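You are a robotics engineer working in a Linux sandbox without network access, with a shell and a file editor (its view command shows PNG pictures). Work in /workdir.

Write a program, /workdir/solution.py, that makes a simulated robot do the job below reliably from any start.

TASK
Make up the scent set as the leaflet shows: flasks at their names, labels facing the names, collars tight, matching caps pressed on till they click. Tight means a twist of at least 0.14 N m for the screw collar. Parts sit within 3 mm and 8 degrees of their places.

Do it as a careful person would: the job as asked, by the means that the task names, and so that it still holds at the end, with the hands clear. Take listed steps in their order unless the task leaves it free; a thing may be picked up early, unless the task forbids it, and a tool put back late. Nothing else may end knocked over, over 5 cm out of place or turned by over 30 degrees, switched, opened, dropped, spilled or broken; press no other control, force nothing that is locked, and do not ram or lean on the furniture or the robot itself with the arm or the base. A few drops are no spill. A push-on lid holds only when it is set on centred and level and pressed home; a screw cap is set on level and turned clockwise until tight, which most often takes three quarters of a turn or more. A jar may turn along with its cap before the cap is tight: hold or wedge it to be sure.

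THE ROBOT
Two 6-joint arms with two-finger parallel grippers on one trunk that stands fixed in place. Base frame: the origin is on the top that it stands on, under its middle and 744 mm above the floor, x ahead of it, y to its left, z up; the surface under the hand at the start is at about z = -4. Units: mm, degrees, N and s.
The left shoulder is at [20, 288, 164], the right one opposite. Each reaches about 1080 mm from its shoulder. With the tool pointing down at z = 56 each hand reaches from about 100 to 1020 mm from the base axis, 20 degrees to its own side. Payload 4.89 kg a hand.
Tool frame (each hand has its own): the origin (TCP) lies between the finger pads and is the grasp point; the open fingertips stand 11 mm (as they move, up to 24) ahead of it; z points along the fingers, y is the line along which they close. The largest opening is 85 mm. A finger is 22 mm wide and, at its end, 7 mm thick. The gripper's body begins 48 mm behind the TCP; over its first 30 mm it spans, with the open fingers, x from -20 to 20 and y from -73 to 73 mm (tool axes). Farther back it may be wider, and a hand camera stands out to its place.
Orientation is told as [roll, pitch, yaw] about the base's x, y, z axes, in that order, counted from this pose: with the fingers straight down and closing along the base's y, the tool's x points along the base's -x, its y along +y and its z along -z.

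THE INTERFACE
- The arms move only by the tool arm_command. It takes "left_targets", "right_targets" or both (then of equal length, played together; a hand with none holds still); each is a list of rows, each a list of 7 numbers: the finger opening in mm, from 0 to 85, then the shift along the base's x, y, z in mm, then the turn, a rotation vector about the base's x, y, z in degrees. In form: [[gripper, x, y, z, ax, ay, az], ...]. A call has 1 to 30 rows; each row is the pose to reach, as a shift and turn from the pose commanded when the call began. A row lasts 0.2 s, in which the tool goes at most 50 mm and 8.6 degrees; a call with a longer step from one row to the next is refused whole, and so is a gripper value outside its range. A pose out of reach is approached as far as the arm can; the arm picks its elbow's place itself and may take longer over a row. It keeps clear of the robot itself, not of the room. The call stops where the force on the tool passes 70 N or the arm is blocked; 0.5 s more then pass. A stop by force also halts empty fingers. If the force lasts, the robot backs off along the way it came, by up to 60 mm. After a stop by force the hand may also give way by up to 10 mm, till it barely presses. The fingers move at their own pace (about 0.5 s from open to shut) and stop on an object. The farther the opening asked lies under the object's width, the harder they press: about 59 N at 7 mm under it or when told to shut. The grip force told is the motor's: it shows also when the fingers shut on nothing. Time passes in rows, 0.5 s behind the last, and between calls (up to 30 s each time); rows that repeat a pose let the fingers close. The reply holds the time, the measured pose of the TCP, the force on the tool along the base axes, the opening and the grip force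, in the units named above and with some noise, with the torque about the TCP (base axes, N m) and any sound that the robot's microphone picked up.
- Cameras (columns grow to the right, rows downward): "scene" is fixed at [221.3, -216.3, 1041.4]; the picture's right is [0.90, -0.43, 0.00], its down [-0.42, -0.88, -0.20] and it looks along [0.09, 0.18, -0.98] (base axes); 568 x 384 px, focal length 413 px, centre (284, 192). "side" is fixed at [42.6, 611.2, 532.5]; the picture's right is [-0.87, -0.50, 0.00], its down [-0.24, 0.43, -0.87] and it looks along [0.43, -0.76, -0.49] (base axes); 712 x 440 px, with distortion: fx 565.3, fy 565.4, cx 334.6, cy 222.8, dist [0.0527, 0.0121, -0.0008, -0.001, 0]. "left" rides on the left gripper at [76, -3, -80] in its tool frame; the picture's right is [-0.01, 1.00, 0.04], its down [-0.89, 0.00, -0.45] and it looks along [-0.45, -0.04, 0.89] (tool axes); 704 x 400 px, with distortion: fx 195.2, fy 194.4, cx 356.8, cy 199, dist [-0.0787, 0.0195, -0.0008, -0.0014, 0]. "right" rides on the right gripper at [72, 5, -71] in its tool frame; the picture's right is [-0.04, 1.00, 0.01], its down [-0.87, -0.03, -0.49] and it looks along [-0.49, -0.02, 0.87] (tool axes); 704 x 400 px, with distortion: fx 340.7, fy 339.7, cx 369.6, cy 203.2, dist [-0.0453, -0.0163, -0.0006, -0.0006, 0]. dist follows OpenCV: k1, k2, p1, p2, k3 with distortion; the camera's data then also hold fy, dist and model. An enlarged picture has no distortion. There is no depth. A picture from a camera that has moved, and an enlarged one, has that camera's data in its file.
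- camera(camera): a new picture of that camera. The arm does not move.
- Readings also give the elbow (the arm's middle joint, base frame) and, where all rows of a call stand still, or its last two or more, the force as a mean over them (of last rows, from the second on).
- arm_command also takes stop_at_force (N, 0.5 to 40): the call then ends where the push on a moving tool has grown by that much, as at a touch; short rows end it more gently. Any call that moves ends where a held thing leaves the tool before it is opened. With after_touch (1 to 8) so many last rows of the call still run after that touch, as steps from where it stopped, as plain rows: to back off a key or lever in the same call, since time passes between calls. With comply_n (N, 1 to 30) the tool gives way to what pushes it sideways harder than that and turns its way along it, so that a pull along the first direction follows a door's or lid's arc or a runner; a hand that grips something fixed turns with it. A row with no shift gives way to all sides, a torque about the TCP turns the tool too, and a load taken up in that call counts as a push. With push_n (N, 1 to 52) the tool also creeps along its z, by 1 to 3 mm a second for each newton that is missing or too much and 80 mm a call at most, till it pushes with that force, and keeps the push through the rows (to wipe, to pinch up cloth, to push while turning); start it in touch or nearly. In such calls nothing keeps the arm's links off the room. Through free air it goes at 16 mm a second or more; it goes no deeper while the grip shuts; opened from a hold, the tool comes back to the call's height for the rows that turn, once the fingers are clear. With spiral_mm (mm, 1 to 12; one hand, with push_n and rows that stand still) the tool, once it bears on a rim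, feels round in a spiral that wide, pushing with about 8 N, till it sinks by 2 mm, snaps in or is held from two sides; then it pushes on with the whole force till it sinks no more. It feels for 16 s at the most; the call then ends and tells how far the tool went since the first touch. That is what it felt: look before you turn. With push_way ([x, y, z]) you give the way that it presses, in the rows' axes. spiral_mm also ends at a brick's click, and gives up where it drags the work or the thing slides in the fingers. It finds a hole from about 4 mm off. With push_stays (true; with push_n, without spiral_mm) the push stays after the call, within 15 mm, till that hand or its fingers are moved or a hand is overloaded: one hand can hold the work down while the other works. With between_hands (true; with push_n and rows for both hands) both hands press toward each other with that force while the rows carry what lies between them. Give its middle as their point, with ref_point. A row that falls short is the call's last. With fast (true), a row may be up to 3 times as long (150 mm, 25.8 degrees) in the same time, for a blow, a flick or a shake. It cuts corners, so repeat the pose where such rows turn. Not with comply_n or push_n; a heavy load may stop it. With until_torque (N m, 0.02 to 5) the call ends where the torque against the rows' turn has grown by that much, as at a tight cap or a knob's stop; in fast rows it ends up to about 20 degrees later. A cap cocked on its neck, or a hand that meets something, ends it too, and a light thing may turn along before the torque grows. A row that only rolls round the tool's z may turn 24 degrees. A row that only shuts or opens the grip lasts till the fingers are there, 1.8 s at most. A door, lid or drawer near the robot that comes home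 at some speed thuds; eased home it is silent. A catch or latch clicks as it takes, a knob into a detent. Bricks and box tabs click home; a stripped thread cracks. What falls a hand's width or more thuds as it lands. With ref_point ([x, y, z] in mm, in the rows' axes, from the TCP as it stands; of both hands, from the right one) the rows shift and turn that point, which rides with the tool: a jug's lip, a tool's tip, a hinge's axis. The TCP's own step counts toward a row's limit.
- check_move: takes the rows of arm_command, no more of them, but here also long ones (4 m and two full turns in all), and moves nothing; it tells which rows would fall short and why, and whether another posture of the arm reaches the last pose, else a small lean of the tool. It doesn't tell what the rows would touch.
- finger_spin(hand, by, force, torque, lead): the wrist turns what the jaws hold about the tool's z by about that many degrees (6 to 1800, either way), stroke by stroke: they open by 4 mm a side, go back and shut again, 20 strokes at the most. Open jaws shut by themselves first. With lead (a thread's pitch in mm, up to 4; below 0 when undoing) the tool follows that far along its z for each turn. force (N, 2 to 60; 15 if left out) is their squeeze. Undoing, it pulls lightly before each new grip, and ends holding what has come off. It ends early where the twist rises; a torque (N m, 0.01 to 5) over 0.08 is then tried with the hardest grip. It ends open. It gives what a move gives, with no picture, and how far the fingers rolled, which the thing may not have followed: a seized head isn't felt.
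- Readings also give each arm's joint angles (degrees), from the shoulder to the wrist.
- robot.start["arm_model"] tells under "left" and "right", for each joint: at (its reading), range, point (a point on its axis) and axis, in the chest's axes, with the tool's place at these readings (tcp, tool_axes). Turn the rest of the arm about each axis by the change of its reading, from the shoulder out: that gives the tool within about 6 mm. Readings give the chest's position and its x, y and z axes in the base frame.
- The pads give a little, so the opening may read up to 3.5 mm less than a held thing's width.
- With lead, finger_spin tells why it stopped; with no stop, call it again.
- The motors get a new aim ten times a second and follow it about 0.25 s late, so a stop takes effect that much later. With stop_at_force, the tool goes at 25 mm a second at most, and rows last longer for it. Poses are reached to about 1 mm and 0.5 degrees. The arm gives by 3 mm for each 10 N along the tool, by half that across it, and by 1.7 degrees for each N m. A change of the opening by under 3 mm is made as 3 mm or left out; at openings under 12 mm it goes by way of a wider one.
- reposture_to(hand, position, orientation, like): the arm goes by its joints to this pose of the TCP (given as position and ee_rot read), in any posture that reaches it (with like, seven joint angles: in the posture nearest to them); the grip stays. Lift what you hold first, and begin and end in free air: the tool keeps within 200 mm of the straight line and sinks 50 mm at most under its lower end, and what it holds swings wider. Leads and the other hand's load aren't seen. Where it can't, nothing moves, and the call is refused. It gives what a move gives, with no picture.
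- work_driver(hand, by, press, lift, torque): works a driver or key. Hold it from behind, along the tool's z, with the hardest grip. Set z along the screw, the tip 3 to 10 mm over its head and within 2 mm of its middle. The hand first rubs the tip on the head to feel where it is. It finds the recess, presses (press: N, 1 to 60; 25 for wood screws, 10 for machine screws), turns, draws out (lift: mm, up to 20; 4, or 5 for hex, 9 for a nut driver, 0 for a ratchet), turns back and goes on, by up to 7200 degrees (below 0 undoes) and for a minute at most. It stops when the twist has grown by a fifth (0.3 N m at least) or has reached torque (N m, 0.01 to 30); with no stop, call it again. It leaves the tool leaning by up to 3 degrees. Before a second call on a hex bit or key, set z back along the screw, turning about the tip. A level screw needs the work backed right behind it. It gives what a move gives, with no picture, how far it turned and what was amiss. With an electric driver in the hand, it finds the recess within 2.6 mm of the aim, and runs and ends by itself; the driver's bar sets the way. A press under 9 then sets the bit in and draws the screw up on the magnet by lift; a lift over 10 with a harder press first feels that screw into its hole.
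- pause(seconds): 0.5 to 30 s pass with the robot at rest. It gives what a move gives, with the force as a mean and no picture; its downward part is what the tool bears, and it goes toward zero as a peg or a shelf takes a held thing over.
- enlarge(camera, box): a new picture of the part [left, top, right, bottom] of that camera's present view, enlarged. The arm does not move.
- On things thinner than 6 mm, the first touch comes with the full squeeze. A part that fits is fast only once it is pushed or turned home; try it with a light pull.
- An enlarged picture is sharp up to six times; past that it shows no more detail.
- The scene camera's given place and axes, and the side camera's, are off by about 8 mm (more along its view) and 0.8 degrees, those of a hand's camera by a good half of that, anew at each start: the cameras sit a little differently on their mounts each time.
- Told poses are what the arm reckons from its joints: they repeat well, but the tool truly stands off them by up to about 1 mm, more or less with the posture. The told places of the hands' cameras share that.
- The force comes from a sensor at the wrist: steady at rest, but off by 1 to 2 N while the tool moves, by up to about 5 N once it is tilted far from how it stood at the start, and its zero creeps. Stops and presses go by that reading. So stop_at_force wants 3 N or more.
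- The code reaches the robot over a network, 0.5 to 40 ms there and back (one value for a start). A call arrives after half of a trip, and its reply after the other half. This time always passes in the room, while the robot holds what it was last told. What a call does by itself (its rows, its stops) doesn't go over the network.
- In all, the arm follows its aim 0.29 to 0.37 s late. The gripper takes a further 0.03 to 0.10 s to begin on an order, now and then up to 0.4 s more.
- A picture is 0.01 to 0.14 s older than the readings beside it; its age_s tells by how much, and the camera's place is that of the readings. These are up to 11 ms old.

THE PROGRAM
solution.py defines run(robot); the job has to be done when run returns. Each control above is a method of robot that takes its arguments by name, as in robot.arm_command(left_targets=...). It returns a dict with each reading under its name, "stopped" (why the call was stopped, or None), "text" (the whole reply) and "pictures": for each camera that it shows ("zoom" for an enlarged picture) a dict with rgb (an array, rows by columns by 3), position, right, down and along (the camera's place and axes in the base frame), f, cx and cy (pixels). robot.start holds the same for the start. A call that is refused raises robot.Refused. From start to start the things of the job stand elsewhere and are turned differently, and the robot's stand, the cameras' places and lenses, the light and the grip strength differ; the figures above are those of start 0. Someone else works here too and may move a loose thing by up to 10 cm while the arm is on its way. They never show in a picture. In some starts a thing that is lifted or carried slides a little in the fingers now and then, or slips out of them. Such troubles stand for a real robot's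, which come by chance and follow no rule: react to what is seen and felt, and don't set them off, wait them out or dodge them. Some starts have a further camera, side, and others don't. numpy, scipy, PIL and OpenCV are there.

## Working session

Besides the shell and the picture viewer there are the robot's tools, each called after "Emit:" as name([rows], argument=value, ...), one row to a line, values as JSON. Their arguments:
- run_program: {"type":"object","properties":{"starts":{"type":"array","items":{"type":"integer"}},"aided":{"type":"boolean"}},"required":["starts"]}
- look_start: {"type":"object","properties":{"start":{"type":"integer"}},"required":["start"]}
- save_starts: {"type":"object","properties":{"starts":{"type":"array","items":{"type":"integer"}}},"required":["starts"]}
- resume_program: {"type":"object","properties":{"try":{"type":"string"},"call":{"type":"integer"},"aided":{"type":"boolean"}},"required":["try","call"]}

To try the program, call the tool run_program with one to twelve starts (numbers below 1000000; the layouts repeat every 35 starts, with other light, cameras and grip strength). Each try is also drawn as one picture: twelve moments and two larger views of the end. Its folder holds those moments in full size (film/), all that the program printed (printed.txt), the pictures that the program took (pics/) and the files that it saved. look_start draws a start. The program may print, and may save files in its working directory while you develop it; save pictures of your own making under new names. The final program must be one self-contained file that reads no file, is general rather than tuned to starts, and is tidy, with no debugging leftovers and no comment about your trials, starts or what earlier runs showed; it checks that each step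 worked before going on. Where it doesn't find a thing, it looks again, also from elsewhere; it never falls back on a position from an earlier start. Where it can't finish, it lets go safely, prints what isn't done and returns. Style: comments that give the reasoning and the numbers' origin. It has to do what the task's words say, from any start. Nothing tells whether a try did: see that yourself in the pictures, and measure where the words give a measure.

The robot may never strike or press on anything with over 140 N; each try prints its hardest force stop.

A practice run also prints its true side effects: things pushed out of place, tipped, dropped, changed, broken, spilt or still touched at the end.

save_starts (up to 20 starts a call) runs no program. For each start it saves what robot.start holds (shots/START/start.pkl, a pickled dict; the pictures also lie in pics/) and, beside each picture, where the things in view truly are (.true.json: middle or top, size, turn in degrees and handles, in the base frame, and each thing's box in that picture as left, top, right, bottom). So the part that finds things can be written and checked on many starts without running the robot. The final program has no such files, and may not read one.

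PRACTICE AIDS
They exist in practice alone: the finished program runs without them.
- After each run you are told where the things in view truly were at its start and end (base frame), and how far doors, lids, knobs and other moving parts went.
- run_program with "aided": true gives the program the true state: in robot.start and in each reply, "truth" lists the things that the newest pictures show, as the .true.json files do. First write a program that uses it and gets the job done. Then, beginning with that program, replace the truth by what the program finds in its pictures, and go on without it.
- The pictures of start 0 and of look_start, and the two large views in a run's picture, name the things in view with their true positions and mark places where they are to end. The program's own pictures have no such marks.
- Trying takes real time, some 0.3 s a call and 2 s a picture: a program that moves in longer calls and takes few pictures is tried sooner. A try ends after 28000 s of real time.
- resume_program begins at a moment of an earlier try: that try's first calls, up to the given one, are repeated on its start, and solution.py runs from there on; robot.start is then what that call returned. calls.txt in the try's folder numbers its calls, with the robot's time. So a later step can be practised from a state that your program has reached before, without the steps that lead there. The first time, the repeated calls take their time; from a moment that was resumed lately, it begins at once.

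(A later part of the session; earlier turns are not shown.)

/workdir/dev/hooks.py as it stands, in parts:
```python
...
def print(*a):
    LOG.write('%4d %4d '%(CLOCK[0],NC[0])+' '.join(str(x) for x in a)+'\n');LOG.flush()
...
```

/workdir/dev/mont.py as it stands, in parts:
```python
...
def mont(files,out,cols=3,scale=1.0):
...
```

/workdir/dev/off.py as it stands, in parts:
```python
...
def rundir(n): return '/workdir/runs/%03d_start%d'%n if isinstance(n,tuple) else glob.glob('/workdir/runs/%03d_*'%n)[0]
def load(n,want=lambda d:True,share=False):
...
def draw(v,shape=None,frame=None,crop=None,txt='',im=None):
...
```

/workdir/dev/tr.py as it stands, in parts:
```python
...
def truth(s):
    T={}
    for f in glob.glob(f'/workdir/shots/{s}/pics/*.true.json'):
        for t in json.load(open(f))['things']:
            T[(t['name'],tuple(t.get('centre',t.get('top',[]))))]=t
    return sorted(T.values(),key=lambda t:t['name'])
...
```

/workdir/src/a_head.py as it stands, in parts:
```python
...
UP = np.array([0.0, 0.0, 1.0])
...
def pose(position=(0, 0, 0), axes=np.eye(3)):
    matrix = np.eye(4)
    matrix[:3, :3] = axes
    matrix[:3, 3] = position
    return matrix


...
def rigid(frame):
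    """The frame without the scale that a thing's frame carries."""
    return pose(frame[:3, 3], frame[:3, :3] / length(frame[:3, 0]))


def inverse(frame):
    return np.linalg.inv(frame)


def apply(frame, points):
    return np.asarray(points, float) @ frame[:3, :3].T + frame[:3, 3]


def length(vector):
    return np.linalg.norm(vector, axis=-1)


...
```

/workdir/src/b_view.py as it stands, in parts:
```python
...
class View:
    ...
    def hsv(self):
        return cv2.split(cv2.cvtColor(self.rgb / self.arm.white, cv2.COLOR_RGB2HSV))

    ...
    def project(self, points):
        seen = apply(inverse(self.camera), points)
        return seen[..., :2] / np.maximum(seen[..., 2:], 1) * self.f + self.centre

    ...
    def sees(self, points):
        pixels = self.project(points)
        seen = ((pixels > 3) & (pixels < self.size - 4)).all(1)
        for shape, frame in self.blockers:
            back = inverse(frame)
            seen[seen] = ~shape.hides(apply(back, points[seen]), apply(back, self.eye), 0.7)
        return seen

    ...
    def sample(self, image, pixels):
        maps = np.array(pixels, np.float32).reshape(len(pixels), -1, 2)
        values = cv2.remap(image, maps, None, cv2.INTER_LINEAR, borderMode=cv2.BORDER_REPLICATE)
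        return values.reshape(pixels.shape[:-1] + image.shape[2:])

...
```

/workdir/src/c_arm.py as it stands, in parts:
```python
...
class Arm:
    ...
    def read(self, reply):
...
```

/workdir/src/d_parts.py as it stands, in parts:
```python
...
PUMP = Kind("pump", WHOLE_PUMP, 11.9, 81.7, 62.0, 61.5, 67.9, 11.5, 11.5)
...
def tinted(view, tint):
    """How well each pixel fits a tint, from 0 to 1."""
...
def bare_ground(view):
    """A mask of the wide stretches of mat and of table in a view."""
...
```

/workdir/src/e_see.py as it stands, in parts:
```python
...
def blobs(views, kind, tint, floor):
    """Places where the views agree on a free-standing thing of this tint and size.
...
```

```bash
cd /workdir && cat src/h_job.py dev/hooks.py dev/off.py dev/mk.sh dev/c7.py dev/c9.py
```

```text
# ---------------------------------------------------------------- the job

TIGHT = 0.2    # N m: the 0.14 asked for, and a margin for the sensor's noise
PITCH = 2.0    # of the collar's thread: it sinks 5 mm in two and a half turns
LOOK_GAP = 32  # from this high, the hand's camera sees past a held part to its place


class Job(Bench):
    """Picks the parts up and fits them."""

    held = None  # the part's frame in the tool's frame

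    def holding_at(self, frame, held):
        """The tool's pose that has the held part at this frame."""
        return rigid(frame) @ inverse(rigid(held))

    def carry_route(self, kind, start, held, tool):
        """Stations that carry a part with its lowest point as high as cruising fingertips."""
        hangs = max(length(apply(held, kind.shape.points)).max() - 24, 0)
        return self.arm.route(tool, self.cruising + hangs, start)

    def way_in(self, kind, pocket, grasp, held):
        """The tool's pose over the pocket, or None. Only a flask has to face one way."""
        over = self.place_of(pocket, kind.entry + LOOK_GAP)
        tools = [self.holding_at(over @ pose(axes=turn(UP * yaw)), held)
                 for yaw in ([0] if kind is FLASK else range(0, 360, 15))]
        for tool in sorted(tools, key=lambda tool: abs(self.arm.wrist_angle(tool))):
            home = shifted(tool, -UP * (kind.entry + LOOK_GAP - kind.touch))
            clear = abs(tool[:3, 2] @ self.tray[:3, 1]) < 0.3  # not leaning over the neighbours
            if clear and self.arm.can_reach(*self.arm.route(grasp, self.cruising),
                                            *self.carry_route(kind, grasp, held, tool), home):
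                return tool
        return None

    def way_aside(self, kind, frame, grasp, room):
        """The tool's pose that sets the part down on a free piece of the mat or table, upright
        if this grasp allows it, and else lying so that the next grasp will."""
        arm, held = self.arm, inverse(grasp) @ frame
        upright = slant_of(grasp, frame) < STEEPEST
        flat = unit(np.cross(grasp[:3, 1], UP))
        axis = UP if upright else flat * np.sign(grasp[:3, 0] @ frame[:3, 2] * grasp[:3, 0] @ flat)
        rests = pose(axes=turn(swing(frame[:3, 2], axis)) @ frame[:3, :3])
        rests = shifted(rests, -apply(rests, UP * kind.heart) * [1, 1, 0]
                        - UP * lowest(kind.shape, rests))
        spots = apply(self.floor, box_corners(range(0, 160, 10), range(-260, 261, 10), [0]))
        gaps = np.where(length(spots - arm.foot) > 290, room.clearance(spots), -99)
        frames = []
        while len(frames) < 100 and gaps.max() > 28:
            spot = spots[gaps.argmax()]
            gaps[length(spots - spot) < 45] = -99
            frames += [pose(spot, turn(UP * yaw)) @ rests for yaw in range(0, 360, 20)]
        options = []
        for resting in frames:
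            tool = self.holding_at(resting, held)
            nexts = [other for other in grasps(kind, resting)
                     if slant_of(other, resting) < (5 if upright else 40)]
            costs = room.costs(arm, [tool, *nexts])
            options.append((costs[0] + costs[1:].min() + abs(arm.wrist_angle(tool)) / 200,
                            tool, nexts[costs[1:].argmin()]))
        for cost, tool, then in sorted(options, key=lambda option: option[0])[:40]:
            if (cost < 12 and arm.can_reach(*arm.route(then, self.cruising))
                    and arm.can_reach(*arm.route(grasp, self.cruising),
                                      *self.carry_route(kind, grasp, held, tool))):
                return tool
        return None

    def plan(self, kind, pocket, frame, facing, room, tried):
        """A grasp, where it takes the part, and whether that is to the pocket.

        A part that lies, or stands so near the arm's foot that only a leaning hand gets at
        it, is first set down elsewhere. A pump can't stand, and goes in from a leaning hand.
        """
        tools, options = grasps(kind, frame), []
        for tool, cost in zip(tools, room.costs(self.arm, tools)):
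            slant = slant_of(tool, frame)
            direct = facing and slant < (STEEPEST if kind is PUMP else 6)
            cost += 0 if direct else 8 if slant < STEEPEST else 16
            cost += slant / 20 + abs(self.arm.wrist_angle(tool)) / 200
            cost += 10 * sum(length(tool[:3, 3] - other[:3, 3]) < 10
                             and abs(tool[:3, 1] @ other[:3, 1]) > 0.85 for other in tried)
            options.append((cost, tool, direct))
        for cost, tool, direct in sorted(options, key=lambda option: option[0]):
            if cost < 100 and self.arm.can_reach(*self.arm.route(tool, self.cruising)):
                target = (self.way_in(kind, pocket, tool, inverse(tool) @ frame) if direct
                          else self.way_aside(kind, frame, tool, room))
                if target is not None:
                    return tool, target, direct
        raise Failed(f"the {kind.name} is out of reach")

    def picture_of(self, *things):
        points = np.vstack([apply(frame, shape.points) for shape, frame in things])
        return self.arm.picture(np.vstack([points + 8, points - 8]))

    def check_hold(self, kind):
        if not -4 < self.arm.width - kind.width * self.scale < 2.5:  # the pads give a little
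            raise Failed(f"the fingers, {self.arm.width:.0f} mm apart, don't hold the {kind.name}")

    def pick(self, kind, frame, grasp):
        arm, shape = self.arm, showing(kind, frame)
        fingertips = apply(grasp, np.vstack(finger_pieces(kind.width)))[:, 2].min()
        top = max(apply(frame, shape.points)[:, 2].max(), self.floor[2, 3] + 35)
        arm.opening = kind.width * self.scale + 2 * SPARE
        arm.move(*arm.route(shifted(grasp, UP * (top + 45 - fingertips)), self.cruising))
        # Someone may have moved it since it was seen.
        view = self.picture_of((shape, frame)).behind(self.contents())
        support, seen = fit([view], shape, frame, [2, 2, 0, 0, 0, 2, 0])
        if support < 0.5 or length(seen[:3, 3] - frame[:3, 3]) > 2.5:
            raise Failed(f"the {kind.name} is no longer where it was")
        if arm.feel(grasp, pace=4) > 2:
            raise Failed(f"the hand met something on its way down to the {kind.name}")
        arm.grip(0)
        self.check_hold(kind)
        # Its height is still known, so this one view places it in the hand. Its size is fitted
        # too, which spares later views a bias along the line of sight.
        view = self.picture_of((shape, frame)).behind(self.contents())
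        support, seen = fit([view], shape, frame, [2, 2, 0, 0, 0, 0, 1])
        self.held = inverse(arm.tool) @ (seen if support > 0.5 else frame)

    def release(self):
        """Open just enough, and go straight up from the part."""
        self.held = None
        self.arm.grip(self.arm.width + 11)
        self.arm.rise(max(self.cruising - self.arm.position[2], 45))

    def set_down(self, kind, tool):
        self.arm.move(*self.carry_route(kind, self.arm.aim, self.held, shifted(tool, UP * 70)))
        self.check_hold(kind)
        if self.arm.feel(shifted(tool, UP * 8), pace=5) < 2:
            self.arm.feel(shifted(tool, -UP * 3), pace=1)
        point = apply(self.arm.tool @ self.held, UP * kind.heart)
        self.release()
        return point

    def see_in_hand(self, view, kind):
        """Between flat pads a part can slide along the tool's x and z, and turn about its y."""
        tool = self.arm.tool
        support, frame = fit_nearby([view], kind.shape, tool @ self.held, [3, 0.3, 3, 0.3, 4, 0, 0],
                                    each_way(5, 0, 6, 0, 12), about=tool[:3, :3])
        if support < 0.5:
            raise Failed(f"the {kind.name} can't be made out in the hand")
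        self.held = inverse(tool) @ frame

    def see_fitted(self, view, kind, pocket, guess, spread):
        view = view.behind(self.contents(but=(kind, pocket)) + [(TRAY, self.tray)])
        return fit_nearby([view], kind.shape, guess, spread, each_way(*np.sign(spread[:3]) * 3))

    def see_flask(self, view, pocket):
        support, flask = self.see_fitted(view, FLASK, pocket, self.place_of(pocket, 0),
                                         [2, 2, 0, 0, 0, 2, 0])
        if support < 0.45:
            raise Failed("the flask is not in its pocket")
        return flask

    def see_work(self, view, kind, pocket):
        """Frames on the pocket's floor: under where the part enters, and under where it ends."""
        if kind is FLASK:
            support, tray = fit([view.behind(self.contents())], TRAY, self.tray,
                                [2, 2, 0, 0, 0, 0.5, 0])
            if support < 0.5:
                raise Failed("the tray is no longer where it was")
            self.tray = tray
            return [self.place_of(pocket, 0)] * 2
        place = self.place_of(pocket, 0)
        neck = pose(self.see_flask(view, pocket)[:3, 3], place[:3, :3])
        if kind is not COLLAR:
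            return neck, neck
        # The pump has 1.6 mm of play in the neck, and the collar only 0.5 mm round the pump.
        _, pump = self.see_fitted(view, PUMP, pocket, neck @ pose(UP * PUMP.seat),
                                  [2, 2, 0, 0, 0, 0, 0])
        return pump @ pose(-UP * PUMP.seat), neck

    def line_up(self, kind, pocket):
        """Look at the held part and its place together, till the one is upright over the other.
        Gives the tool's poses with the part at its entry, and at rest."""
        arm = self.arm
        for _ in range(4):
            self.check_hold(kind)
            place = self.place_of(pocket, 0)
            work = place @ np.diag([2.2, 2.2, 0.3, 1] if kind is FLASK else [1, 1, 1, 1])
            view = self.picture_of((kind.shape, arm.tool @ self.held), (FLASK.shape, work))
            self.see_in_hand(view, kind)
            part = arm.tool @ self.held
            entry, rest = self.see_work(view.behind([(kind.shape, part)]), kind, pocket)
            axes = entry[:3, :3] if kind is FLASK else turn(swing(part[:3, 2], UP)) @ part[:3, :3]
            entry, rest = (self.holding_at(pose(apply(frame, UP * height), axes), self.held)
                           for frame, height in ((entry, kind.entry), (rest, kind.touch)))
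            over = shifted(entry, UP * LOOK_GAP)
            if length(over[:3, 3] - arm.position) < 6 and angle_between(part[:3, 2], UP) < 4:
                return entry, rest
            arm.move(over)
        raise Failed(f"the {kind.name} does not come to hang over its place")

    def insert(self, kind, pocket, over):
        arm = self.arm
        arm.move(*self.carry_route(kind, arm.aim, self.held, over))
        for _ in range(4):
            entry, rest = self.line_up(kind, pocket)
            arm.move(shifted(entry, UP * 6))
            # The collar's narrow top has to be round the pump before it goes over to the neck.
            half_way = shifted(entry, -UP * min(19, kind.entry - kind.touch - 5))
            caught = arm.feel(half_way, pace=2) > 2
            if caught and kind is not PUMP:  # a pump would only turn in the fingers
                caught = not self.spiral()
                rest = shifted(rest, (arm.position - entry[:3, 3]) * [1, 1, 0])
            if not caught and arm.feel(shifted(rest, -UP * 2), pace=2) < 4.5:
                self.check_hold(kind)
                return
            arm.move(shifted(arm.aim, UP * (entry[2, 3] + LOOK_GAP - arm.position[2])))
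        raise Failed(f"the {kind.name} does not go in")

    def spiral(self):
        """Feel round for the opening; tells whether the part sank into it."""
        arm, before = self.arm, self.arm.position
        arm.play([arm.aim] * 3, push_n=8, spiral_mm=3)
        arm.aim = arm.tool
        return before[2] - arm.position[2] > 2

    def bring(self, kind, pocket, tried):
        tint = {PUMP: "pale", COLLAR: "gold"}.get(kind, self.scents[pocket])
        hint = None
        for _ in range(4):
            frame, facing, room = self.find(kind, tint, hint)
            grasp, target, direct = self.plan(kind, pocket, frame, facing, room, tried)
            tried.append(grasp)
            self.pick(kind, frame, grasp)
            if direct:
                return self.insert(kind, pocket, target)
            hint = self.set_down(kind, target)
        raise Failed(f"the {kind.name} does not stay standing")

    def tighten(self, pocket):
        """Take the collar anew, on the neck's axis, and turn it till the twist is reached.
        The square pocket keeps the flask from turning along."""
        arm = self.arm
        collar = self.inspect(COLLAR, pocket)
        # Fingertips 6 mm up the collar stay off the flask's shoulder, which would pass for tight.
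        tool = pose(collar[:3, 3] + UP * (6 + tip_ahead(COLLAR.width)), TOOL_DOWN)
        tool = pose(tool[:3, 3], arm.middle_axes(tool))
        arm.opening = COLLAR.width + 2 * SPARE
        arm.move(*arm.route(shifted(tool, UP * 40), self.cruising))
        if arm.feel(tool, pace=4) > 2:
            raise Failed("the hand met something on its way down to the collar")
        reply = arm.read(arm.robot.finger_spin(hand=arm.side, by=1400, force=20, torque=TIGHT,
                                               lead=PITCH * self.scale))
        arm.aim = arm.tool
        arm.rise(50)
        if "twist" not in str(reply["stopped"]):
            raise Failed("the collar turns without coming tight")

    def press(self, pocket):
        """Press the cap home: in the grip, which keeps it level, else with shut fingertips."""
        arm = self.arm
        if self.held is None:
            top = apply(self.inspect(CAP, pocket), UP * CAP.top)
            tool = pose(top + UP * tip_ahead(0), TOOL_DOWN)
            tool = pose(tool[:3, 3], arm.middle_axes(tool))
            arm.opening = 0
            arm.move(*arm.route(shifted(tool, UP * 12), self.cruising + 20))
            if arm.feel(shifted(tool, -UP * 5), pace=1.5) < 1:
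                raise Failed("the cap is not felt")
        for force in (20, 35, 52):
            if "snap" not in arm.heard:
                arm.play([arm.aim] * 8, push_n=force)
        self.release()
        if "snap" not in arm.heard:
            raise Failed("the cap has not clicked")

    def inspect(self, kind, pocket):
        """The frame of a part that is in or on its place, seen from the names' side."""
        place = self.place_of(pocket, 0)
        headings = heading_of(place[:3, 0]) + np.array([0, 30, -30, 55, -55, 90, -90])
        for _ in itertools.islice(self.viewpoints(apply(place, UP * 55), headings), 2):
            view = self.picture_of((FLASK.shape, place),
                                   (kind.shape, place @ pose(UP * (kind.touch + 6))))
            flask = self.see_flask(view, pocket)
            guess = flask @ pose(UP * (kind.touch + kind.seat) / 2)
            loose = 1.5 * (kind is PUMP)
            support, frame = self.see_fitted(view, kind, pocket, guess, [loose, loose, 3, 0, 0, 0, 0])
            if support > 0.6:
                return frame
        raise Failed(f"the {kind.name} is not at its place")

    def fit_part(self, kind, pocket):
        tried = []
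        for _ in range(5):
            try:
                if (kind, pocket) not in self.fitted:
                    self.arm.heard = ""
                    self.bring(kind, pocket, tried)
                    self.fitted.append((kind, pocket))
                if kind is CAP:
                    self.press(pocket)
                elif self.held is not None:
                    self.release()
                if kind is COLLAR:
                    self.tighten(pocket)
                self.inspect(kind, pocket)
                return True
            except Failed as trouble:
                print(f"{self.scents[pocket]} {kind.name}: {trouble}")
                self.release()
                self.overviews = []
        return False


def run(robot):
    job = Job(robot)
    for arm in (job.left, job.right):
        job.park(arm)
    for arm in (job.right, job.left):
        job.use(arm)
        job.calibrate()
    pockets = range(4)
    for kind in STEPS:
        job.use(job.left if kind in (FLASK, PUMP) else job.right)
        job.overviews = []
        pockets = [pocket for pocket in pockets if job.fit_part(kind, pocket)]
    job.park(job.arm)


# ======== development hooks
import pickle, time, traceback, sys
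LOG=open('log.txt','w');T0=time.time();CLOCK=[0];NC=[0]
def print(*a):
    LOG.write('%4d %4d '%(CLOCK[0],NC[0])+' '.join(str(x) for x in a)+'\n');LOG.flush()
np.set_printoptions(suppress=True,precision=1,linewidth=200,floatmode='fixed')
NV=[0];TRUTH=[None];J=[None]
_vi=View.__init__
def _view_init(self,picture,arm):
    _vi(self,picture,arm);self.n=NV[0];NV[0]+=1
    tag=[f.name for f in traceback.extract_stack() if f.name not in('g','picture','picture_of','_view_init','<listcomp>')][-2:]
    j=J[0]
    pickle.dump(dict(pic={k:v for k,v in picture.items() if k!='rgb'},tag=tag[-1],tags=tag,truth=TRUTH[0],tray=j.tray,held=j.held,fitted=[(k.name,p) for k,p in j.fitted],arm={k:getattr(arm,k) for k in('side','tool','width','camera_error','white','mount','table_saturation')}),open('v%03d.pkl'%self.n,'wb'))
View.__init__=_view_init
def extra(r):
    return {k:(v[:90] if k=='stopped' else v) for k,v in r.items() if not k.startswith(('stopped in','left_','right_','chest','left joints','right joints','clock')) and k not in('text','pictures','truth') and v is not None}
class Spy:
    def __init__(s,r): s._r=r
    def __getattr__(s,n):
        f=getattr(s._r,n)
        if n in('start','Refused'):return f
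        def g(**k):
            NC[0]+=1;r=f(**k);CLOCK[0]=r.get('clock',CLOCK[0])
            if r.get('truth'): TRUTH[0]=r['truth']
            if n in('arm_command','finger_spin'):
                a='left' if 'left_targets' in k or k.get('hand')=='left' else 'right';e=extra(r)
                if 'the push' in str(e.get('stopped')) or 'touch' in str(e.get('stopped')):e['stopped']=e['stopped'][:40]
                if e or 'push_n' in k: print('   >',{x:y for x,y in k.items() if 'targets' not in x},r[a+'_position'],'F',r[a+'_force'],'w',r[a+'_gripper_width'],e)
            return r
        return g
def spy(owner,name,fmt):
    f=owner[name] if isinstance(owner,dict) else getattr(owner,name)
    def g(*a,**k):
        r=f(*a,**k)
        try:
            m=fmt(r,*a,**k)
            if m is not None: print(' ',name,*m)
        except Exception as e: print('spy',name,repr(e))
        return r
    if isinstance(owner,dict): owner[name]=g
    else: setattr(owner,name,g)
def fs(f): return 'None' if f is None else '%s h%.1f t%.1f'%(f[:3,3],heading_of(f[:3,0]),angle_between(f[:3,2],UP))
def ts(t): return '%s y%.0f l%.0f'%(t[:3,3],yaw_and_lean(t)[0],length(yaw_and_lean(t)[1]))
def df(a,b,ax=np.eye(3)): return 'd%s r%s s%.1f'%(ax.T@(b[:3,3]-a[:3,3]),ax.T@turn_vector(rigid(b)[:3,:3]@rigid(a)[:3,:3].T),100*(length(b[:3,0])/length(a[:3,0])-1))
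G=globals()
def _fitlog(r,views,shape,frame,spread,*a,**k):
    c=sys._getframe(2).f_code.co_name
    if c in('identify','match_tray','fit_nearby'):return
    if c=='see_fitted':c=sys._getframe(3).f_code.co_name
    return (c,'v%d'%views[0].n,'%.2f'%r[0],df(frame,r[1],J[0].arm.tool[:3,:3] if c in('pick','see_in_hand') else np.eye(3)))
spy(G,'fit',_fitlog);spy(G,'fit_nearby',_fitlog)
spy(G,'match_tray',lambda r,v,*a:(v.n,fs(r[1]),'%.2f'%r[0]) if r[0]<.85 else None)
spy(G,'solve_camera',lambda r,arm,s,t:(arm.side,len(s),fs(r[1]),'s %.4f miss %.2f'%(length(r[1][:3,0]),r[0])))
spy(G,'identify',lambda r,V,k,t,p,s:(k.name,t,[v.n for v in V],p,'%.2f'%r[0],fs(r[1])))
spy(Job,'plan',lambda r,j,k,p,f,facing,room,tried:(ts(r[0]),'cost %.1f'%room.costs(j.arm,[r[0]])[0],'->',ts(r[1]),r[2]))
spy(Job,'pick',lambda r,j,k,f,g:('w',j.arm.width,'held',j.held[:3,3]))
spy(Job,'fit_part',lambda r,j,k,p:('=====',k.name,p,r,'real %d'%(time.time()-T0)))
_ji=Job.__init__
def _job_init(self,robot):
    for side in('left','right'):
        if side not in robot.start['pictures']: robot.start['pictures'][side]=robot.camera(camera=side)['pictures'][side]
    _ji(self,robot);J[0]=self
Job.__init__=_job_init
_run=run
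def run(robot):
    try:_run(Spy(robot))
    except Exception: print(traceback.format_exc())
"""offline loader: exec the source, rebuild views from a run"""
import glob,pickle,sys,os,types,numpy as np,cv2
sys.path.insert(0,'/workdir/dev')
from mont import mont
from tr import truth
for f in sorted(glob.glob('/workdir/src/*.py')): exec(compile(open(f).read(),f,'exec'),globals())
np.set_printoptions(suppress=True,precision=2,linewidth=200)
def rundir(n): return '/workdir/runs/%03d_start%d'%n if isinstance(n,tuple) else glob.glob('/workdir/runs/%03d_*'%n)[0]
def load(n,want=lambda d:True,share=False):
    D=rundir(n);Z=sorted(glob.glob(D+'/pics/*_zoom.png'),key=lambda f:int(os.path.basename(f).split('_')[0]));out=[];arms={}
    for i,f in enumerate(sorted(glob.glob(D+'/v???.pkl'))):
        d=pickle.load(open(f,'rb'));d['n']=i
        if not want(d):continue
        d['pic']['rgb']=cv2.imread(f[:-3]+'png' if os.path.exists(f[:-3]+'png') else Z[i])[...,::-1]
        a=Arm.__new__(Arm);a.table_saturation=.3;a.__dict__.update(d['arm']);a.white=np.float32(a.white);a.mirror=1 if a.side=='left' else -1;a.foot=np.array([60,420.*a.mirror,0])
        v=View(d['pic'],a);v.tag=d['tag'];v.truth=d['truth'];v.n=i;v.raw=d['pic']['rgb'];v.d=d
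        if share:v.arm=arms.setdefault(a.side,a)
        out.append(v)
    return out
def draw(v,shape=None,frame=None,crop=None,txt='',im=None):
    im=(v.raw[...,::-1] if im is None else im).copy()
    if shape is not None:
        p,_=shape.outline(apply(inverse(frame),v.eye));P=apply(frame,p);u=v.project(P[v.sees(P)]) if len(P) else np.zeros((0,2))
        if crop:
            a=v.project(apply(frame,shape.points));c=(a.min(0)+a.max(0))/2;k=crop/(np.ptp(a,axis=0).max()*1.25)
            im=cv2.warpAffine(im,np.array([[k,0,crop/2-c[0]*k],[0,k,crop/2-c[1]*k]]),(crop,crop),flags=cv2.INTER_CUBIC);u=(u-c)*k+crop/2
        for x in u:cv2.circle(im,tuple((x*16).round().astype(int).tolist()),10,(255,255,0),-1,cv2.LINE_AA,4)
    im=im[::-1,::-1].copy();cv2.putText(im,str(txt),(2,12),0,.42,(0,255,255),1)
    return im
def fs(f): return 'None' if f is None else '%s h%.1f t%.1f'%(f[:3,3].round(1),heading_of(f[:3,0]),angle_between(f[:3,2],UP))
NAMES={'rose flask':(FLASK,'rose'),'violet flask':(FLASK,'violet'),'lime flask':(FLASK,'lime'),'amber flask':(FLASK,'amber'),'spray pump':(PUMP,'pale'),'screw collar':(COLLAR,'gold'),'pink flask cap':(CAP,'rose'),'purple flask cap':(CAP,'violet'),'green flask cap':(CAP,'lime'),'orange flask cap':(CAP,'amber')}
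def set_table(V):
    for side in('left','right'):
        W=[v for v in V if v.arm.side==side and v.tag=='wide']
        t=np.median(np.concatenate([v.hsv[1][tinted(v,'table')>.5] for v in W]))
        for v in V:
            if v.arm.side==side:v.arm.table_saturation=float(t)
#!/bin/sh
cd /workdir && cat src/*.py dev/hooks.py $@ > solution.py && python -m py_compile solution.py && (python -m pyflakes solution.py 2>/dev/null; true) && rm -rf __pycache__
exec(open('/workdir/dev/off.py').read())
import time
ims=[]
for s in (2,6,10,14,17,22,28):
  tray=pickle.load(open(rundir((9,s))+'/tray.pkl','rb'));floor=rigid(tray@pose(-UP*25))
  V=load((9,s),lambda d:d['tag'] in('wide','around'));set_table(V);T=truth(s);o=''
  for n,(k,tint) in NAMES.items():
    W=[v for v in V if v.tag=='wide' and (v.arm.side=='left')==(k in(FLASK,PUMP))]
    b=sorted([(sc*(1 if (p[1]-tray[1,3])*W[0].arm.mirror>-20 else .5),p) for sc,p in blobs(W,k,tint,floor)],key=lambda r:-r[0])
    P=np.array([t['centre'] for t in T if t['name']==n])
    hit=[length(P[:,:2]-p[:2]).min() for _,p in b]
    o+=' %s:'%n[:5]+' '.join(('%d'%(sc*100) if h<(22 if k is FLASK else 10) else '(%d %d,%d,%d)'%(sc*100,*apply(inverse(floor),p))) for (sc,p),h in list(zip(b,hit))[:max([i for i,h in enumerate(hit) if h<(22 if k is FLASK else 10)]+[0])+1][:9])+('!' if sum(h<(22 if k is FLASK else 10) for h in hit)<len(P) else '')
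  print(s,o)
exec(open('/workdir/dev/off.py').read())
import time
ims=[];_b=best_of
def best_of(r):
    global R;R=sorted(r,key=lambda x:-x[0]);return _b(r)
for s in (2,6,10,14,17,22,28):
  tray=pickle.load(open(rundir((9,s))+'/tray.pkl','rb'));sc=length(tray[:3,0])
  V=load((9,s),lambda d:d['tag']=='wide' or isinstance(d['tag'],tuple));set_table(V)
  for n,(k,tint) in NAMES.items():
    W=[v for v in V if v.tag[0]==n]
    if len(W)<2:continue
    P=W[0].tag[1]+UP*(20 if k is PUMP else 0)+[3,-3,0];t=time.time()
    score,f=identify(W,k,tint,P,sc);t=time.time()-t
    other=[r for r in R if r[1] is None or angle_between(r[1][:3,2],f[:3,2])>30][0]
    lab=labelled(W,f) if k is FLASK else None
    tt=[t for t in truth(s) if np.allclose(t['centre'],W[0].tag[1],atol=1.1)][0]
    wrong=identify(W,*{COLLAR.name:(CAP,'amber'),CAP.name:(COLLAR,'gold') if tint=='amber' else (FLASK,tint),FLASK.name:(CAP,tint),PUMP.name:(COLLAR,'gold')}[k.name],P,sc)[0]
    print(s,n[:12],'%.2f other %.2f wrong %.2f'%(score,other[0],wrong),(apply(f,UP*k.top/2)-W[0].tag[1]).round(1),'tilt %.1f/%d'%(angle_between(f[:3,2],UP),tt['tilt']),'%.1fs'%t,'' if k is not FLASK else None if lab is None else round(wrap(heading_of(lab[:3,0])-90-tt['yaw'])))
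    if score<.8 or tt['tilt']>2: ims+=[draw(v,k.shape,f,200,'%d %d'%(s,v.n)) for v in W]
mont(ims,'dev/m1.png',8)
```

```bash
cd /workdir && cat dev/tr.py dev/mont.py && cat > dev/c10.py <<'E'
exec(open('/workdir/dev/off.py').read())
V=load((13,0),lambda d:d['tag']=='overview')
print([(v.n,v.arm.side,v.d['tags']) for v in V], V[0].size)
mont([draw(v,txt=v.n) for v in V if v.d['tags'][0]=='survey'][:6],'dev/m1.png',2)
E
python dev/c10.py; sed -n 60,140p runs/013_start27/log.txt | cut -c1-170
```

```text
import json,glob,pickle,numpy as np
def truth(s):
    T={}
    for f in glob.glob(f'/workdir/shots/{s}/pics/*.true.json'):
        for t in json.load(open(f))['things']:
            T[(t['name'],tuple(t.get('centre',t.get('top',[]))))]=t
    return sorted(T.values(),key=lambda t:t['name'])
if __name__=='__main__':
  for s in range(35):
    d=pickle.load(open(f'shots/{s}/start.pkl','rb'))
    T=truth(s)
    print('==',s,len(T),d['left_position'],d['left_ee_rot'],d['right_position'],d['right_ee_rot'],{c:(p['rgb'].shape[:2],p['f']) for c,p in d['pictures'].items()})
    for t in T:
        if t['tilt']>1: print('   TILT',t)
import sys, cv2, numpy as np
def mont(files,out,cols=3,scale=1.0):
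    ims=[]
    for f in files:
        im=cv2.imread(f) if isinstance(f,str) else f
        if scale!=1: im=cv2.resize(im,None,fx=scale,fy=scale,interpolation=cv2.INTER_AREA if scale<1 else cv2.INTER_CUBIC)
        if isinstance(f,str): cv2.putText(im,f[-32:],(3,14),0,0.45,(0,255,255),1)
        ims.append(im)
    h=max(i.shape[0] for i in ims);w=max(i.shape[1] for i in ims)
    rows=(len(ims)+cols-1)//cols
    M=np.zeros((rows*h,cols*w,3),np.uint8)
    for k,i in enumerate(ims):
        M[k//cols*h:k//cols*h+i.shape[0],k%cols*w:k%cols*w+i.shape[1]]=i
    cv2.imwrite(out,M)
if __name__=='__main__':
    mont(sys.argv[4:],sys.argv[1],int(sys.argv[2]),float(sys.argv[3]))
[(0, 'right', ['search_tray', 'overview']), (7, 'left', ['search_tray', 'overview']), (14, 'left', ['search_tray', 'overview']), (15, 'left', ['survey', 'overview']), (16, 'left', ['survey', 'overview']), (17, 'left', ['survey', 'overview']), (18, 'left', ['survey', 'overview']), (19, 'left', ['survey', 'overview']), (20, 'left', ['survey', 'overview'])] [704 397]
 326  312   identify flask amber [81, 83] [367.2 588.4  10.0] 0.37 [329.0 579.4  40.9] h94.1 t90.3
 339  329   identify flask amber [85, 87] [139.6 551.7  66.0] 0.41 [154.1 560.5  51.8] h-121.8 t89.9
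 352  466   match_tray 89 [276.9 122.6  26.8] h5.2 t0.0 0.67
 370  515   identify flask amber [96, 98] [182.3 391.2  10.0] 0.53 [175.3 391.7   6.1] h38.1 t4.2
 384  538   identify flask amber [100, 102] [ 404.2 -108.9   10.0] 0.29 [ 396.5 -105.5  -23.5] h67.3 t0.6
 396  546   identify flask amber [104, 106] [412.9 261.4  10.0] 0.39 [410.7 268.0   3.3] h7.0 t1.4
 406  554   identify flask amber [108, 110] [395.3 434.5  10.0] 0.40 [393.8 435.3  20.8] h-0.1 t83.0
 419  562   identify flask amber [112, 114] [369.3 588.8  10.0] 0.46 [366.7 600.8  21.7] h3.3 t0.8
 434  580   identify flask amber [116, 118] [148.9 538.8  66.0] 0.38 [152.5 560.0  52.6] h-126.4 t89.0
 434  712 amber flask: no flask was found
 449  718   match_tray 120 [276.9 122.8  26.8] h5.2 t0.0 0.70
 467  754   identify flask amber [127, 129] [180.9 385.2  38.0] 0.52 [160.0 389.9  -2.6] h55.4 t3.2
 472  768   identify flask amber [127, 129, 131] [180.9 385.2  38.0] 0.47 [159.5 389.8  -2.0] h55.9 t3.7
 487  777   identify flask amber [133, 135] [ 404.4 -108.6   10.0] 0.28 [ 357.0 -100.0   24.7] h91.0 t89.8
 503  786   identify flask amber [137, 139] [367.2 588.9  10.0] 0.37 [328.8 579.0  42.2] h93.8 t91.0
 516  803   identify flask amber [141, 143] [139.6 552.2  66.0] 0.41 [120.1 580.7  13.5] h58.7 t0.8
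 529  940   match_tray 145 [276.9 122.5  26.8] h5.2 t0.0 0.70
 547  989   identify flask amber [152, 154] [182.6 389.1  10.0] 0.51 [175.2 391.1   3.4] h41.9 t3.0
 561 1012   identify flask amber [156, 158] [ 404.2 -109.0   10.0] 0.27 [ 395.5 -101.0  -30.5] h59.8 t6.0
 571 1020   identify flask amber [160, 162] [395.4 434.4  10.0] 0.40 [394.3 435.9  19.8] h1.3 t84.1
 581 1028   identify flask amber [164, 166] [413.0 261.2  10.0] 0.41 [410.3 267.4   4.5] h3.0 t1.0
 590 1036   identify flask amber [168, 170] [367.4 588.5  10.0] 0.42 [372.2 593.7  14.6] h-86.1 t91.1
 599 1053   identify flask amber [172, 174] [149.0 538.6  66.0] 0.39 [151.4 560.5  52.0] h-123.8 t93.6
 599 1185 amber flask: no flask was found
 613 1191   match_tray 176 [277.0 122.6  26.8] h5.2 t0.0 0.72
 631 1227   identify flask amber [183, 185] [181.2 383.1  38.0] 0.52 [159.4 389.5  -2.7] h53.2 t3.3
 636 1241   identify flask amber [183, 185, 187] [181.2 383.1  38.0] 0.48 [158.7 389.4  -2.8] h51.0 t3.4
 651 1250   identify flask amber [189, 191] [ 404.3 -108.9   10.0] 0.27 [ 362.4 -110.9   34.5] h106.7 t95.0
 666 1259   identify flask amber [193, 195] [367.5 588.6  10.0] 0.39 [328.8 578.9  41.2] h94.3 t89.8
 680 1290   identify flask amber [197, 199] [130.9 563.3  38.0] 0.41 [156.9 563.0  66.9] h-125.6 t94.9
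 680 1442 amber flask: the tray was not found
 686 1464 amber flask: the tray was not found
 688 1466   fit_part ===== flask 3 False real 2004
```

View /workdir/dev/m1.png

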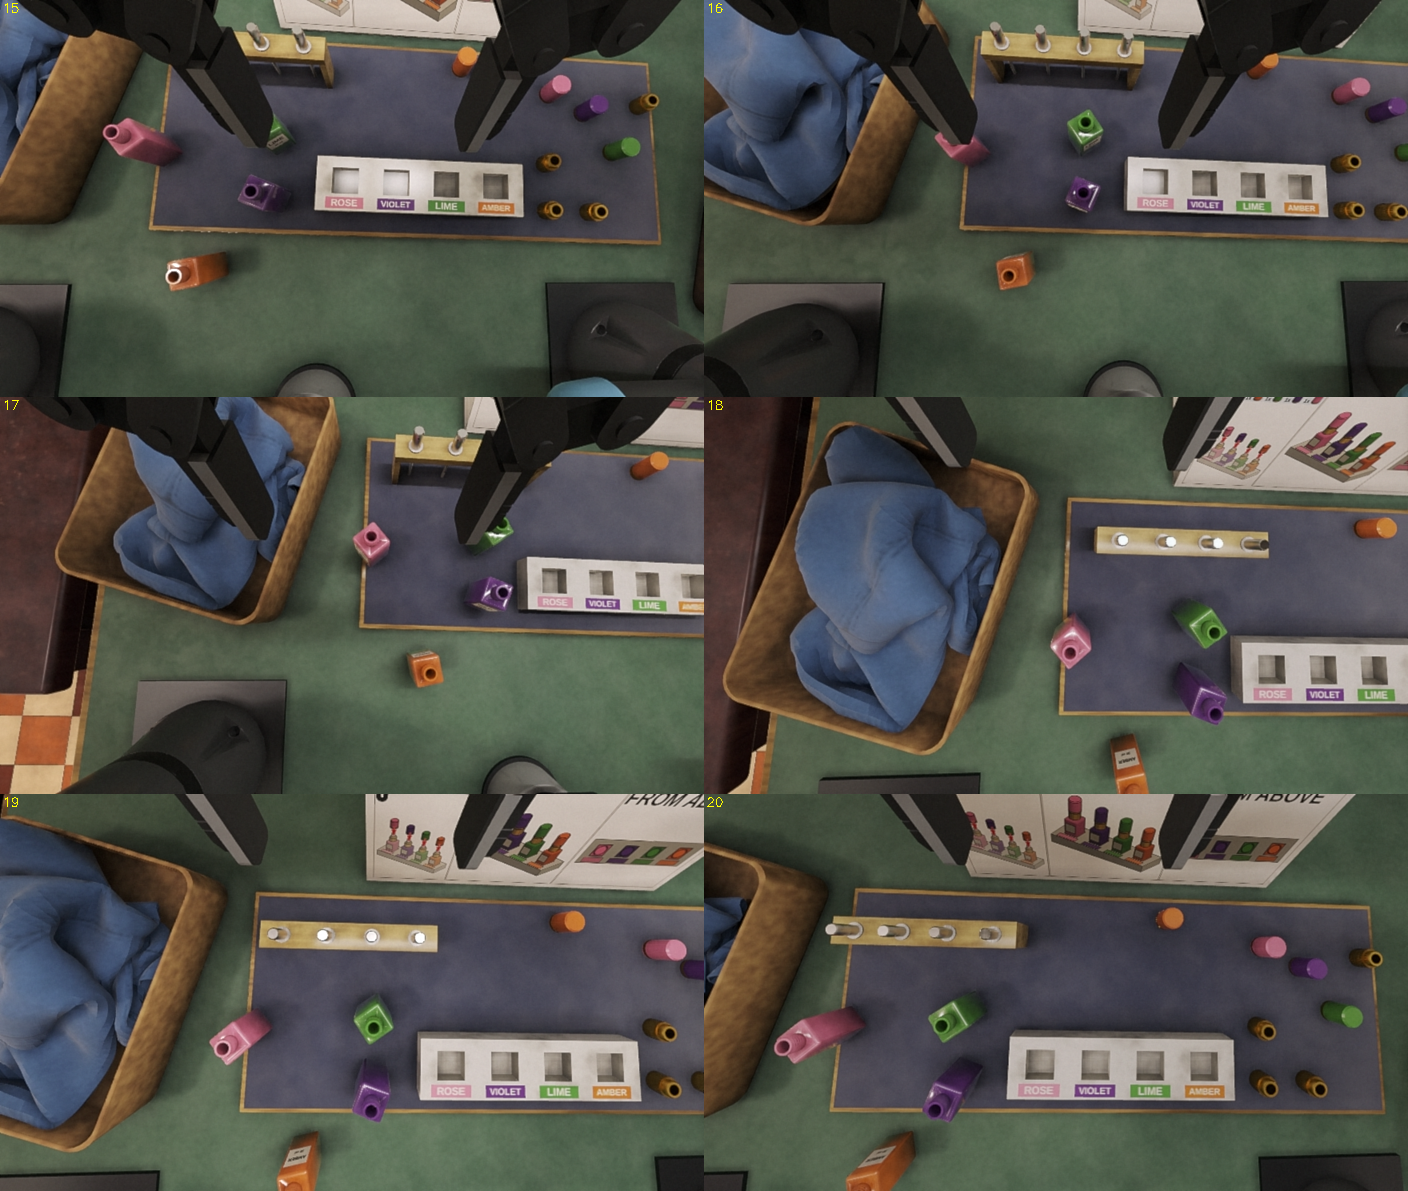

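```bash
cd /workdir && cat > dev/c10.py <<'E'
exec(open('/workdir/dev/off.py').read())
for s in (0,2,27):
    V=[v for v in load((13,s),lambda d:d['tags'][0]=='survey')][:6]
    tray=V[0].d['tray'];floor=rigid(tray@pose(-UP*25))
    t=np.median(np.concatenate([v.hsv[1][tinted(v,'table')>.5] for v in V]))
    for v in V:v.arm.table_saturation=float(t)
    P=np.array([t['centre'] for t in truth(s) if t['name']=='spray pump'])
    b=sorted(blobs(V,PUMP,'pale',floor),key=lambda r:-r[0])
    print(s,t,[('%d'%(sc*100),apply(inverse(floor),p).round().tolist(),'HIT' if length(P[:,:2]-p[:2]).min()<10 else '') for sc,p in b[:12]])
V=load((13,27),lambda d:d['n'] in(21,23,25,96,98,127,129,131))
mont([draw(v,txt=v.n) for v in V],'dev/m1.png',4,.6)
E
python dev/c10.py; sed -n 1,22p runs/013_start27/log.txt | cut -c1-170
```

```text
0 0.19720532 [('54', [-230.0, 144.0, 63.0], ''), ('37', [230.0, -158.0, 35.0], ''), ('29', [230.0, 202.0, 63.0], ''), ('28', [-108.0, 270.0, 63.0], ''), ('26', [230.0, 48.0, 35.0], ''), ('23', [16.0, -88.0, 63.0], ''), ('22', [24.0, -344.0, 7.0], ''), ('22', [-40.0, -308.0, 35.0], ''), ('21', [144.0, 132.0, 7.0], ''), ('21', [-60.0, -342.0, 7.0], ''), ('21', [148.0, 296.0, 63.0], 'HIT'), ('21', [190.0, -344.0, 7.0], '')]
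2 0.38611078 [('47', [-230.0, -70.0, 7.0], ''), ('42', [230.0, -68.0, 35.0], ''), ('41', [230.0, 280.0, 35.0], ''), ('35', [230.0, 54.0, 35.0], ''), ('30', [92.0, 322.0, 35.0], ''), ('27', [122.0, -252.0, 35.0], ''), ('24', [12.0, -84.0, 63.0], ''), ('22', [144.0, 134.0, 63.0], ''), ('21', [128.0, -280.0, 7.0], ''), ('21', [12.0, 116.0, 63.0], ''), ('21', [20.0, -116.0, 35.0], ''), ('20', [-26.0, -118.0, 35.0], '')]
27 0.28302446 [('54', [110.0, -54.0, 35.0], ''), ('38', [230.0, 34.0, 7.0], ''), ('37', [118.0, -192.0, 63.0], ''), ('34', [-226.0, -62.0, 35.0], ''), ('34', [230.0, -84.0, 35.0], ''), ('33', [230.0, 196.0, 7.0], ''), ('32', [230.0, -154.0, 35.0], ''), ('26', [138.0, 126.0, 7.0], ''), ('25', [140.0, 280.0, 63.0], 'HIT'), ('23', [12.0, -82.0, 63.0], ''), ('22', [12.0, 116.0, 63.0], ''), ('21', [-16.0, 176.0, 63.0], '')]
  26   23   solve_camera right 6 [277.8 119.5  27.1] h5.2 t0.0 s 0.9456 miss 0.09
  53   45   solve_camera left 6 [277.6 119.5  26.8] h5.4 t0.0 s 0.9494 miss 0.16
  58   48   match_tray 14 [278.2 119.2  26.8] h5.3 t0.0 0.81
  74   74   identify flask rose [21, 23] [306.1 489.3  38.0] 0.70 [306.4 490.1  -6.3] h34.4 t0.3
  82   78   identify flask rose [21, 23, 25] [306.1 489.3  38.0] 0.71 [306.5 490.5  -6.2] h33.3 t0.1
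  82   80   plan [306.6 490.5  43.7] y33 l0 cost 0.3 -> [269.4 213.2 107.1] y-175 l0 True
  89   82   fit pick v27 0.94 d[-0.6 -0.3 -0.0] r[-0.0 -0.0  0.7] s0.0
  96   85   fit pick v28 0.92 d[ 0.3 -0.2 -0.0] r[ 0.0 -0.0  0.0] s0.3
  96   85   pick w 31.2 held [ 0.1 -0.3 50.3]
 104   88   fit_nearby see_in_hand v29 0.86 d[-0.9 -0.0  0.1] r[-0.0 -0.6 -0.0] s0.0
 104   88   fit see_work v29 0.98 d[-0.6  0.5  0.0] r[0.0 0.0 0.1] s-0.0
 108   91    > {'stop_at_force': 5} [269.3, 213.5, 63.4] F [-0.7, 0.2, 1.6] w 31.2 {'stopped': 'stopped in row 4 (left hand): the force on the tool changed by as much as 
 116   96   fit_nearby see_flask v30 0.90 d[ 1.7 -0.3  0.0] r[0.0 0.0 1.0] s0.0
 116   96   fit_nearby inspect v30 0.90 d[0.0 0.0 0.0] r[0.0 0.0 0.0] s0.0
 116   96   fit_part ===== flask 0 True real 104
 127  108   identify flask violet [31, 33] [238.1 302.8  38.0] 0.82 [238.8 302.0   3.5] h75.1 t0.4
 138  121   identify flask violet [31, 33, 35] [238.1 302.8  38.0] 0.80 [238.6 301.6   3.6] h75.4 t0.3
 138  128   plan [241.7 300.8  55.4] y-15 l15 cost 0.0 -> [361.7 218.1  54.9] y5 l15 False
 148  130   fit pick v37 0.98 d[-0.4 -0.3 -0.1] r[-0.1  0.0  0.5] s-0.0
 154  133   fit pick v38 0.93 d[-0.7 -0.2 -0.2] r[ 0.0 -0.0 -0.0] s0.4
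 154  133   pick w 31.2 held [-11.2  -0.2  51.1]
 162  136    > {'stop_at_force': 5} [362.0, 217.9, 55.5] F [-0.4, -0.1, 0.5] w 31.2 {'stopped': 'stopped in row 12 (left hand): the force on the tool changed by as much a
```

View /workdir/dev/m1.png

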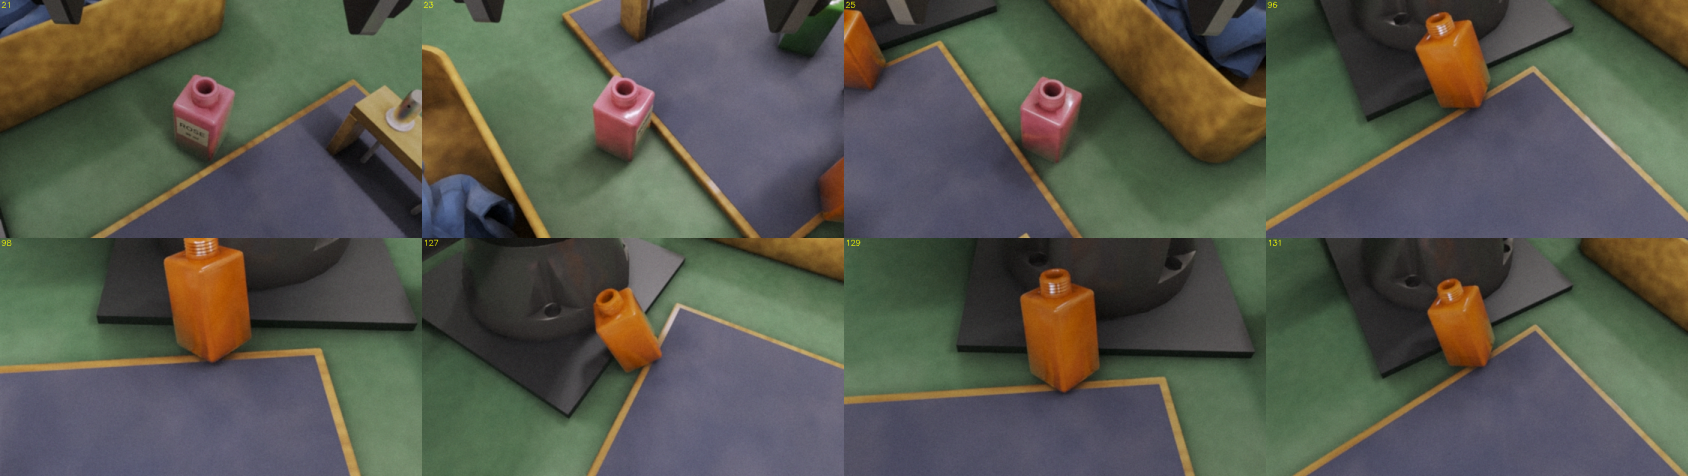

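```bash
cd /workdir && cat > dev/c10.py <<'E'
exec(open('/workdir/dev/off.py').read())
for s in (0,6,10,17):
    print(s,[(t['name'][:9],t['centre'],t['size'],t['yaw'],t['tilt']) for t in truth(s) if 'pump' in t['name'] or 'rack' in t['name']])
ims=[]
for run,s in ((13,0),(13,2),(13,27),(9,6),(9,10),(9,17)):
    if run==13:
        V=[v for v in load((13,s),lambda d:d['tags'][0]=='survey')][:6];tray=V[0].d['tray']
    else:
        V=[v for v in load((9,s),lambda d:d['tag']=='wide') if v.arm.side=='left'];tray=pickle.load(open(rundir((9,s))+'/tray.pkl','rb'))
    floor=rigid(tray@pose(-UP*25))
    t=np.median(np.concatenate([v.hsv[1][tinted(v,'table')>.5] for v in V]))
    for v in V:v.arm.table_saturation=float(t)
    P=np.array([t['centre'] for t in truth(s) if t['name']=='spray pump']).mean(0)
    c=apply(inverse(floor),P)
    x,y=np.mgrid[80:-80:-.7,110:-110:-.7];g=np.dstack([x+c[0],y+c[1],0*x])
    W=sorted(V,key=lambda v:length((v.eye-P)[:2])+500*(not v.sees(P[None])[0]))[:2]
    pts=apply(floor,g+UP*57)
    for v in W: ims.append(np.uint8(v.sample(np.float32(v.raw),v.project(pts))[...,::-1]))
    v=W[0];ims.append(np.uint8(255*v.sample(np.float32(np.dstack([tinted(v,'pale'),1-bare_ground(v),tinted(v,'gold')])),v.project(pts))))
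mont(ims,'dev/m1.png',6)
E
python dev/c10.py
```

```text
0 [('spray pum', [454.0, 157.0, 51.0], [18.0, 18.0, 82.0], -91.0, 0), ('spray pum', [453.0, 108.0, 51.0], [18.0, 18.0, 82.0], -129.0, 0), ('spray pum', [452.0, 59.0, 51.0], [18.0, 18.0, 82.0], -113.0, 0), ('spray pum', [451.0, 11.0, 51.0], [18.0, 18.0, 82.0], -91.0, 0)]
6 [('spray pum', [428.0, 264.0, 53.0], [18.0, 18.0, 83.0], 21.0, 0), ('spray pum', [425.0, 214.0, 53.0], [18.0, 18.0, 83.0], -101.0, 0), ('spray pum', [421.0, 165.0, 53.0], [18.0, 18.0, 83.0], -79.0, 0), ('spray pum', [393.0, 107.0, 49.0], [18.0, 18.0, 83.0], 154.0, 0)]
10 [('spray pum', [446.0, 217.0, 50.0], [17.0, 17.0, 78.0], -74.0, 3), ('spray pum', [445.0, 144.0, 50.0], [17.0, 17.0, 78.0], -176.0, 0), ('spray pum', [447.0, 98.0, 50.0], [17.0, 17.0, 78.0], -88.0, 0), ('spray pum', [454.0, 25.0, 50.0], [17.0, 17.0, 78.0], 125.0, 3)]
17 [('spray pum', [404.0, 109.0, 46.0], [18.0, 18.0, 82.0], -116.0, 0), ('spray pum', [410.0, 60.0, 46.0], [18.0, 18.0, 82.0], -83.0, 0), ('spray pum', [415.0, 12.0, 46.0], [18.0, 18.0, 82.0], -1.0, 0), ('spray pum', [431.0, -64.0, 46.0], [18.0, 18.0, 82.0], -129.0, 3)]
```

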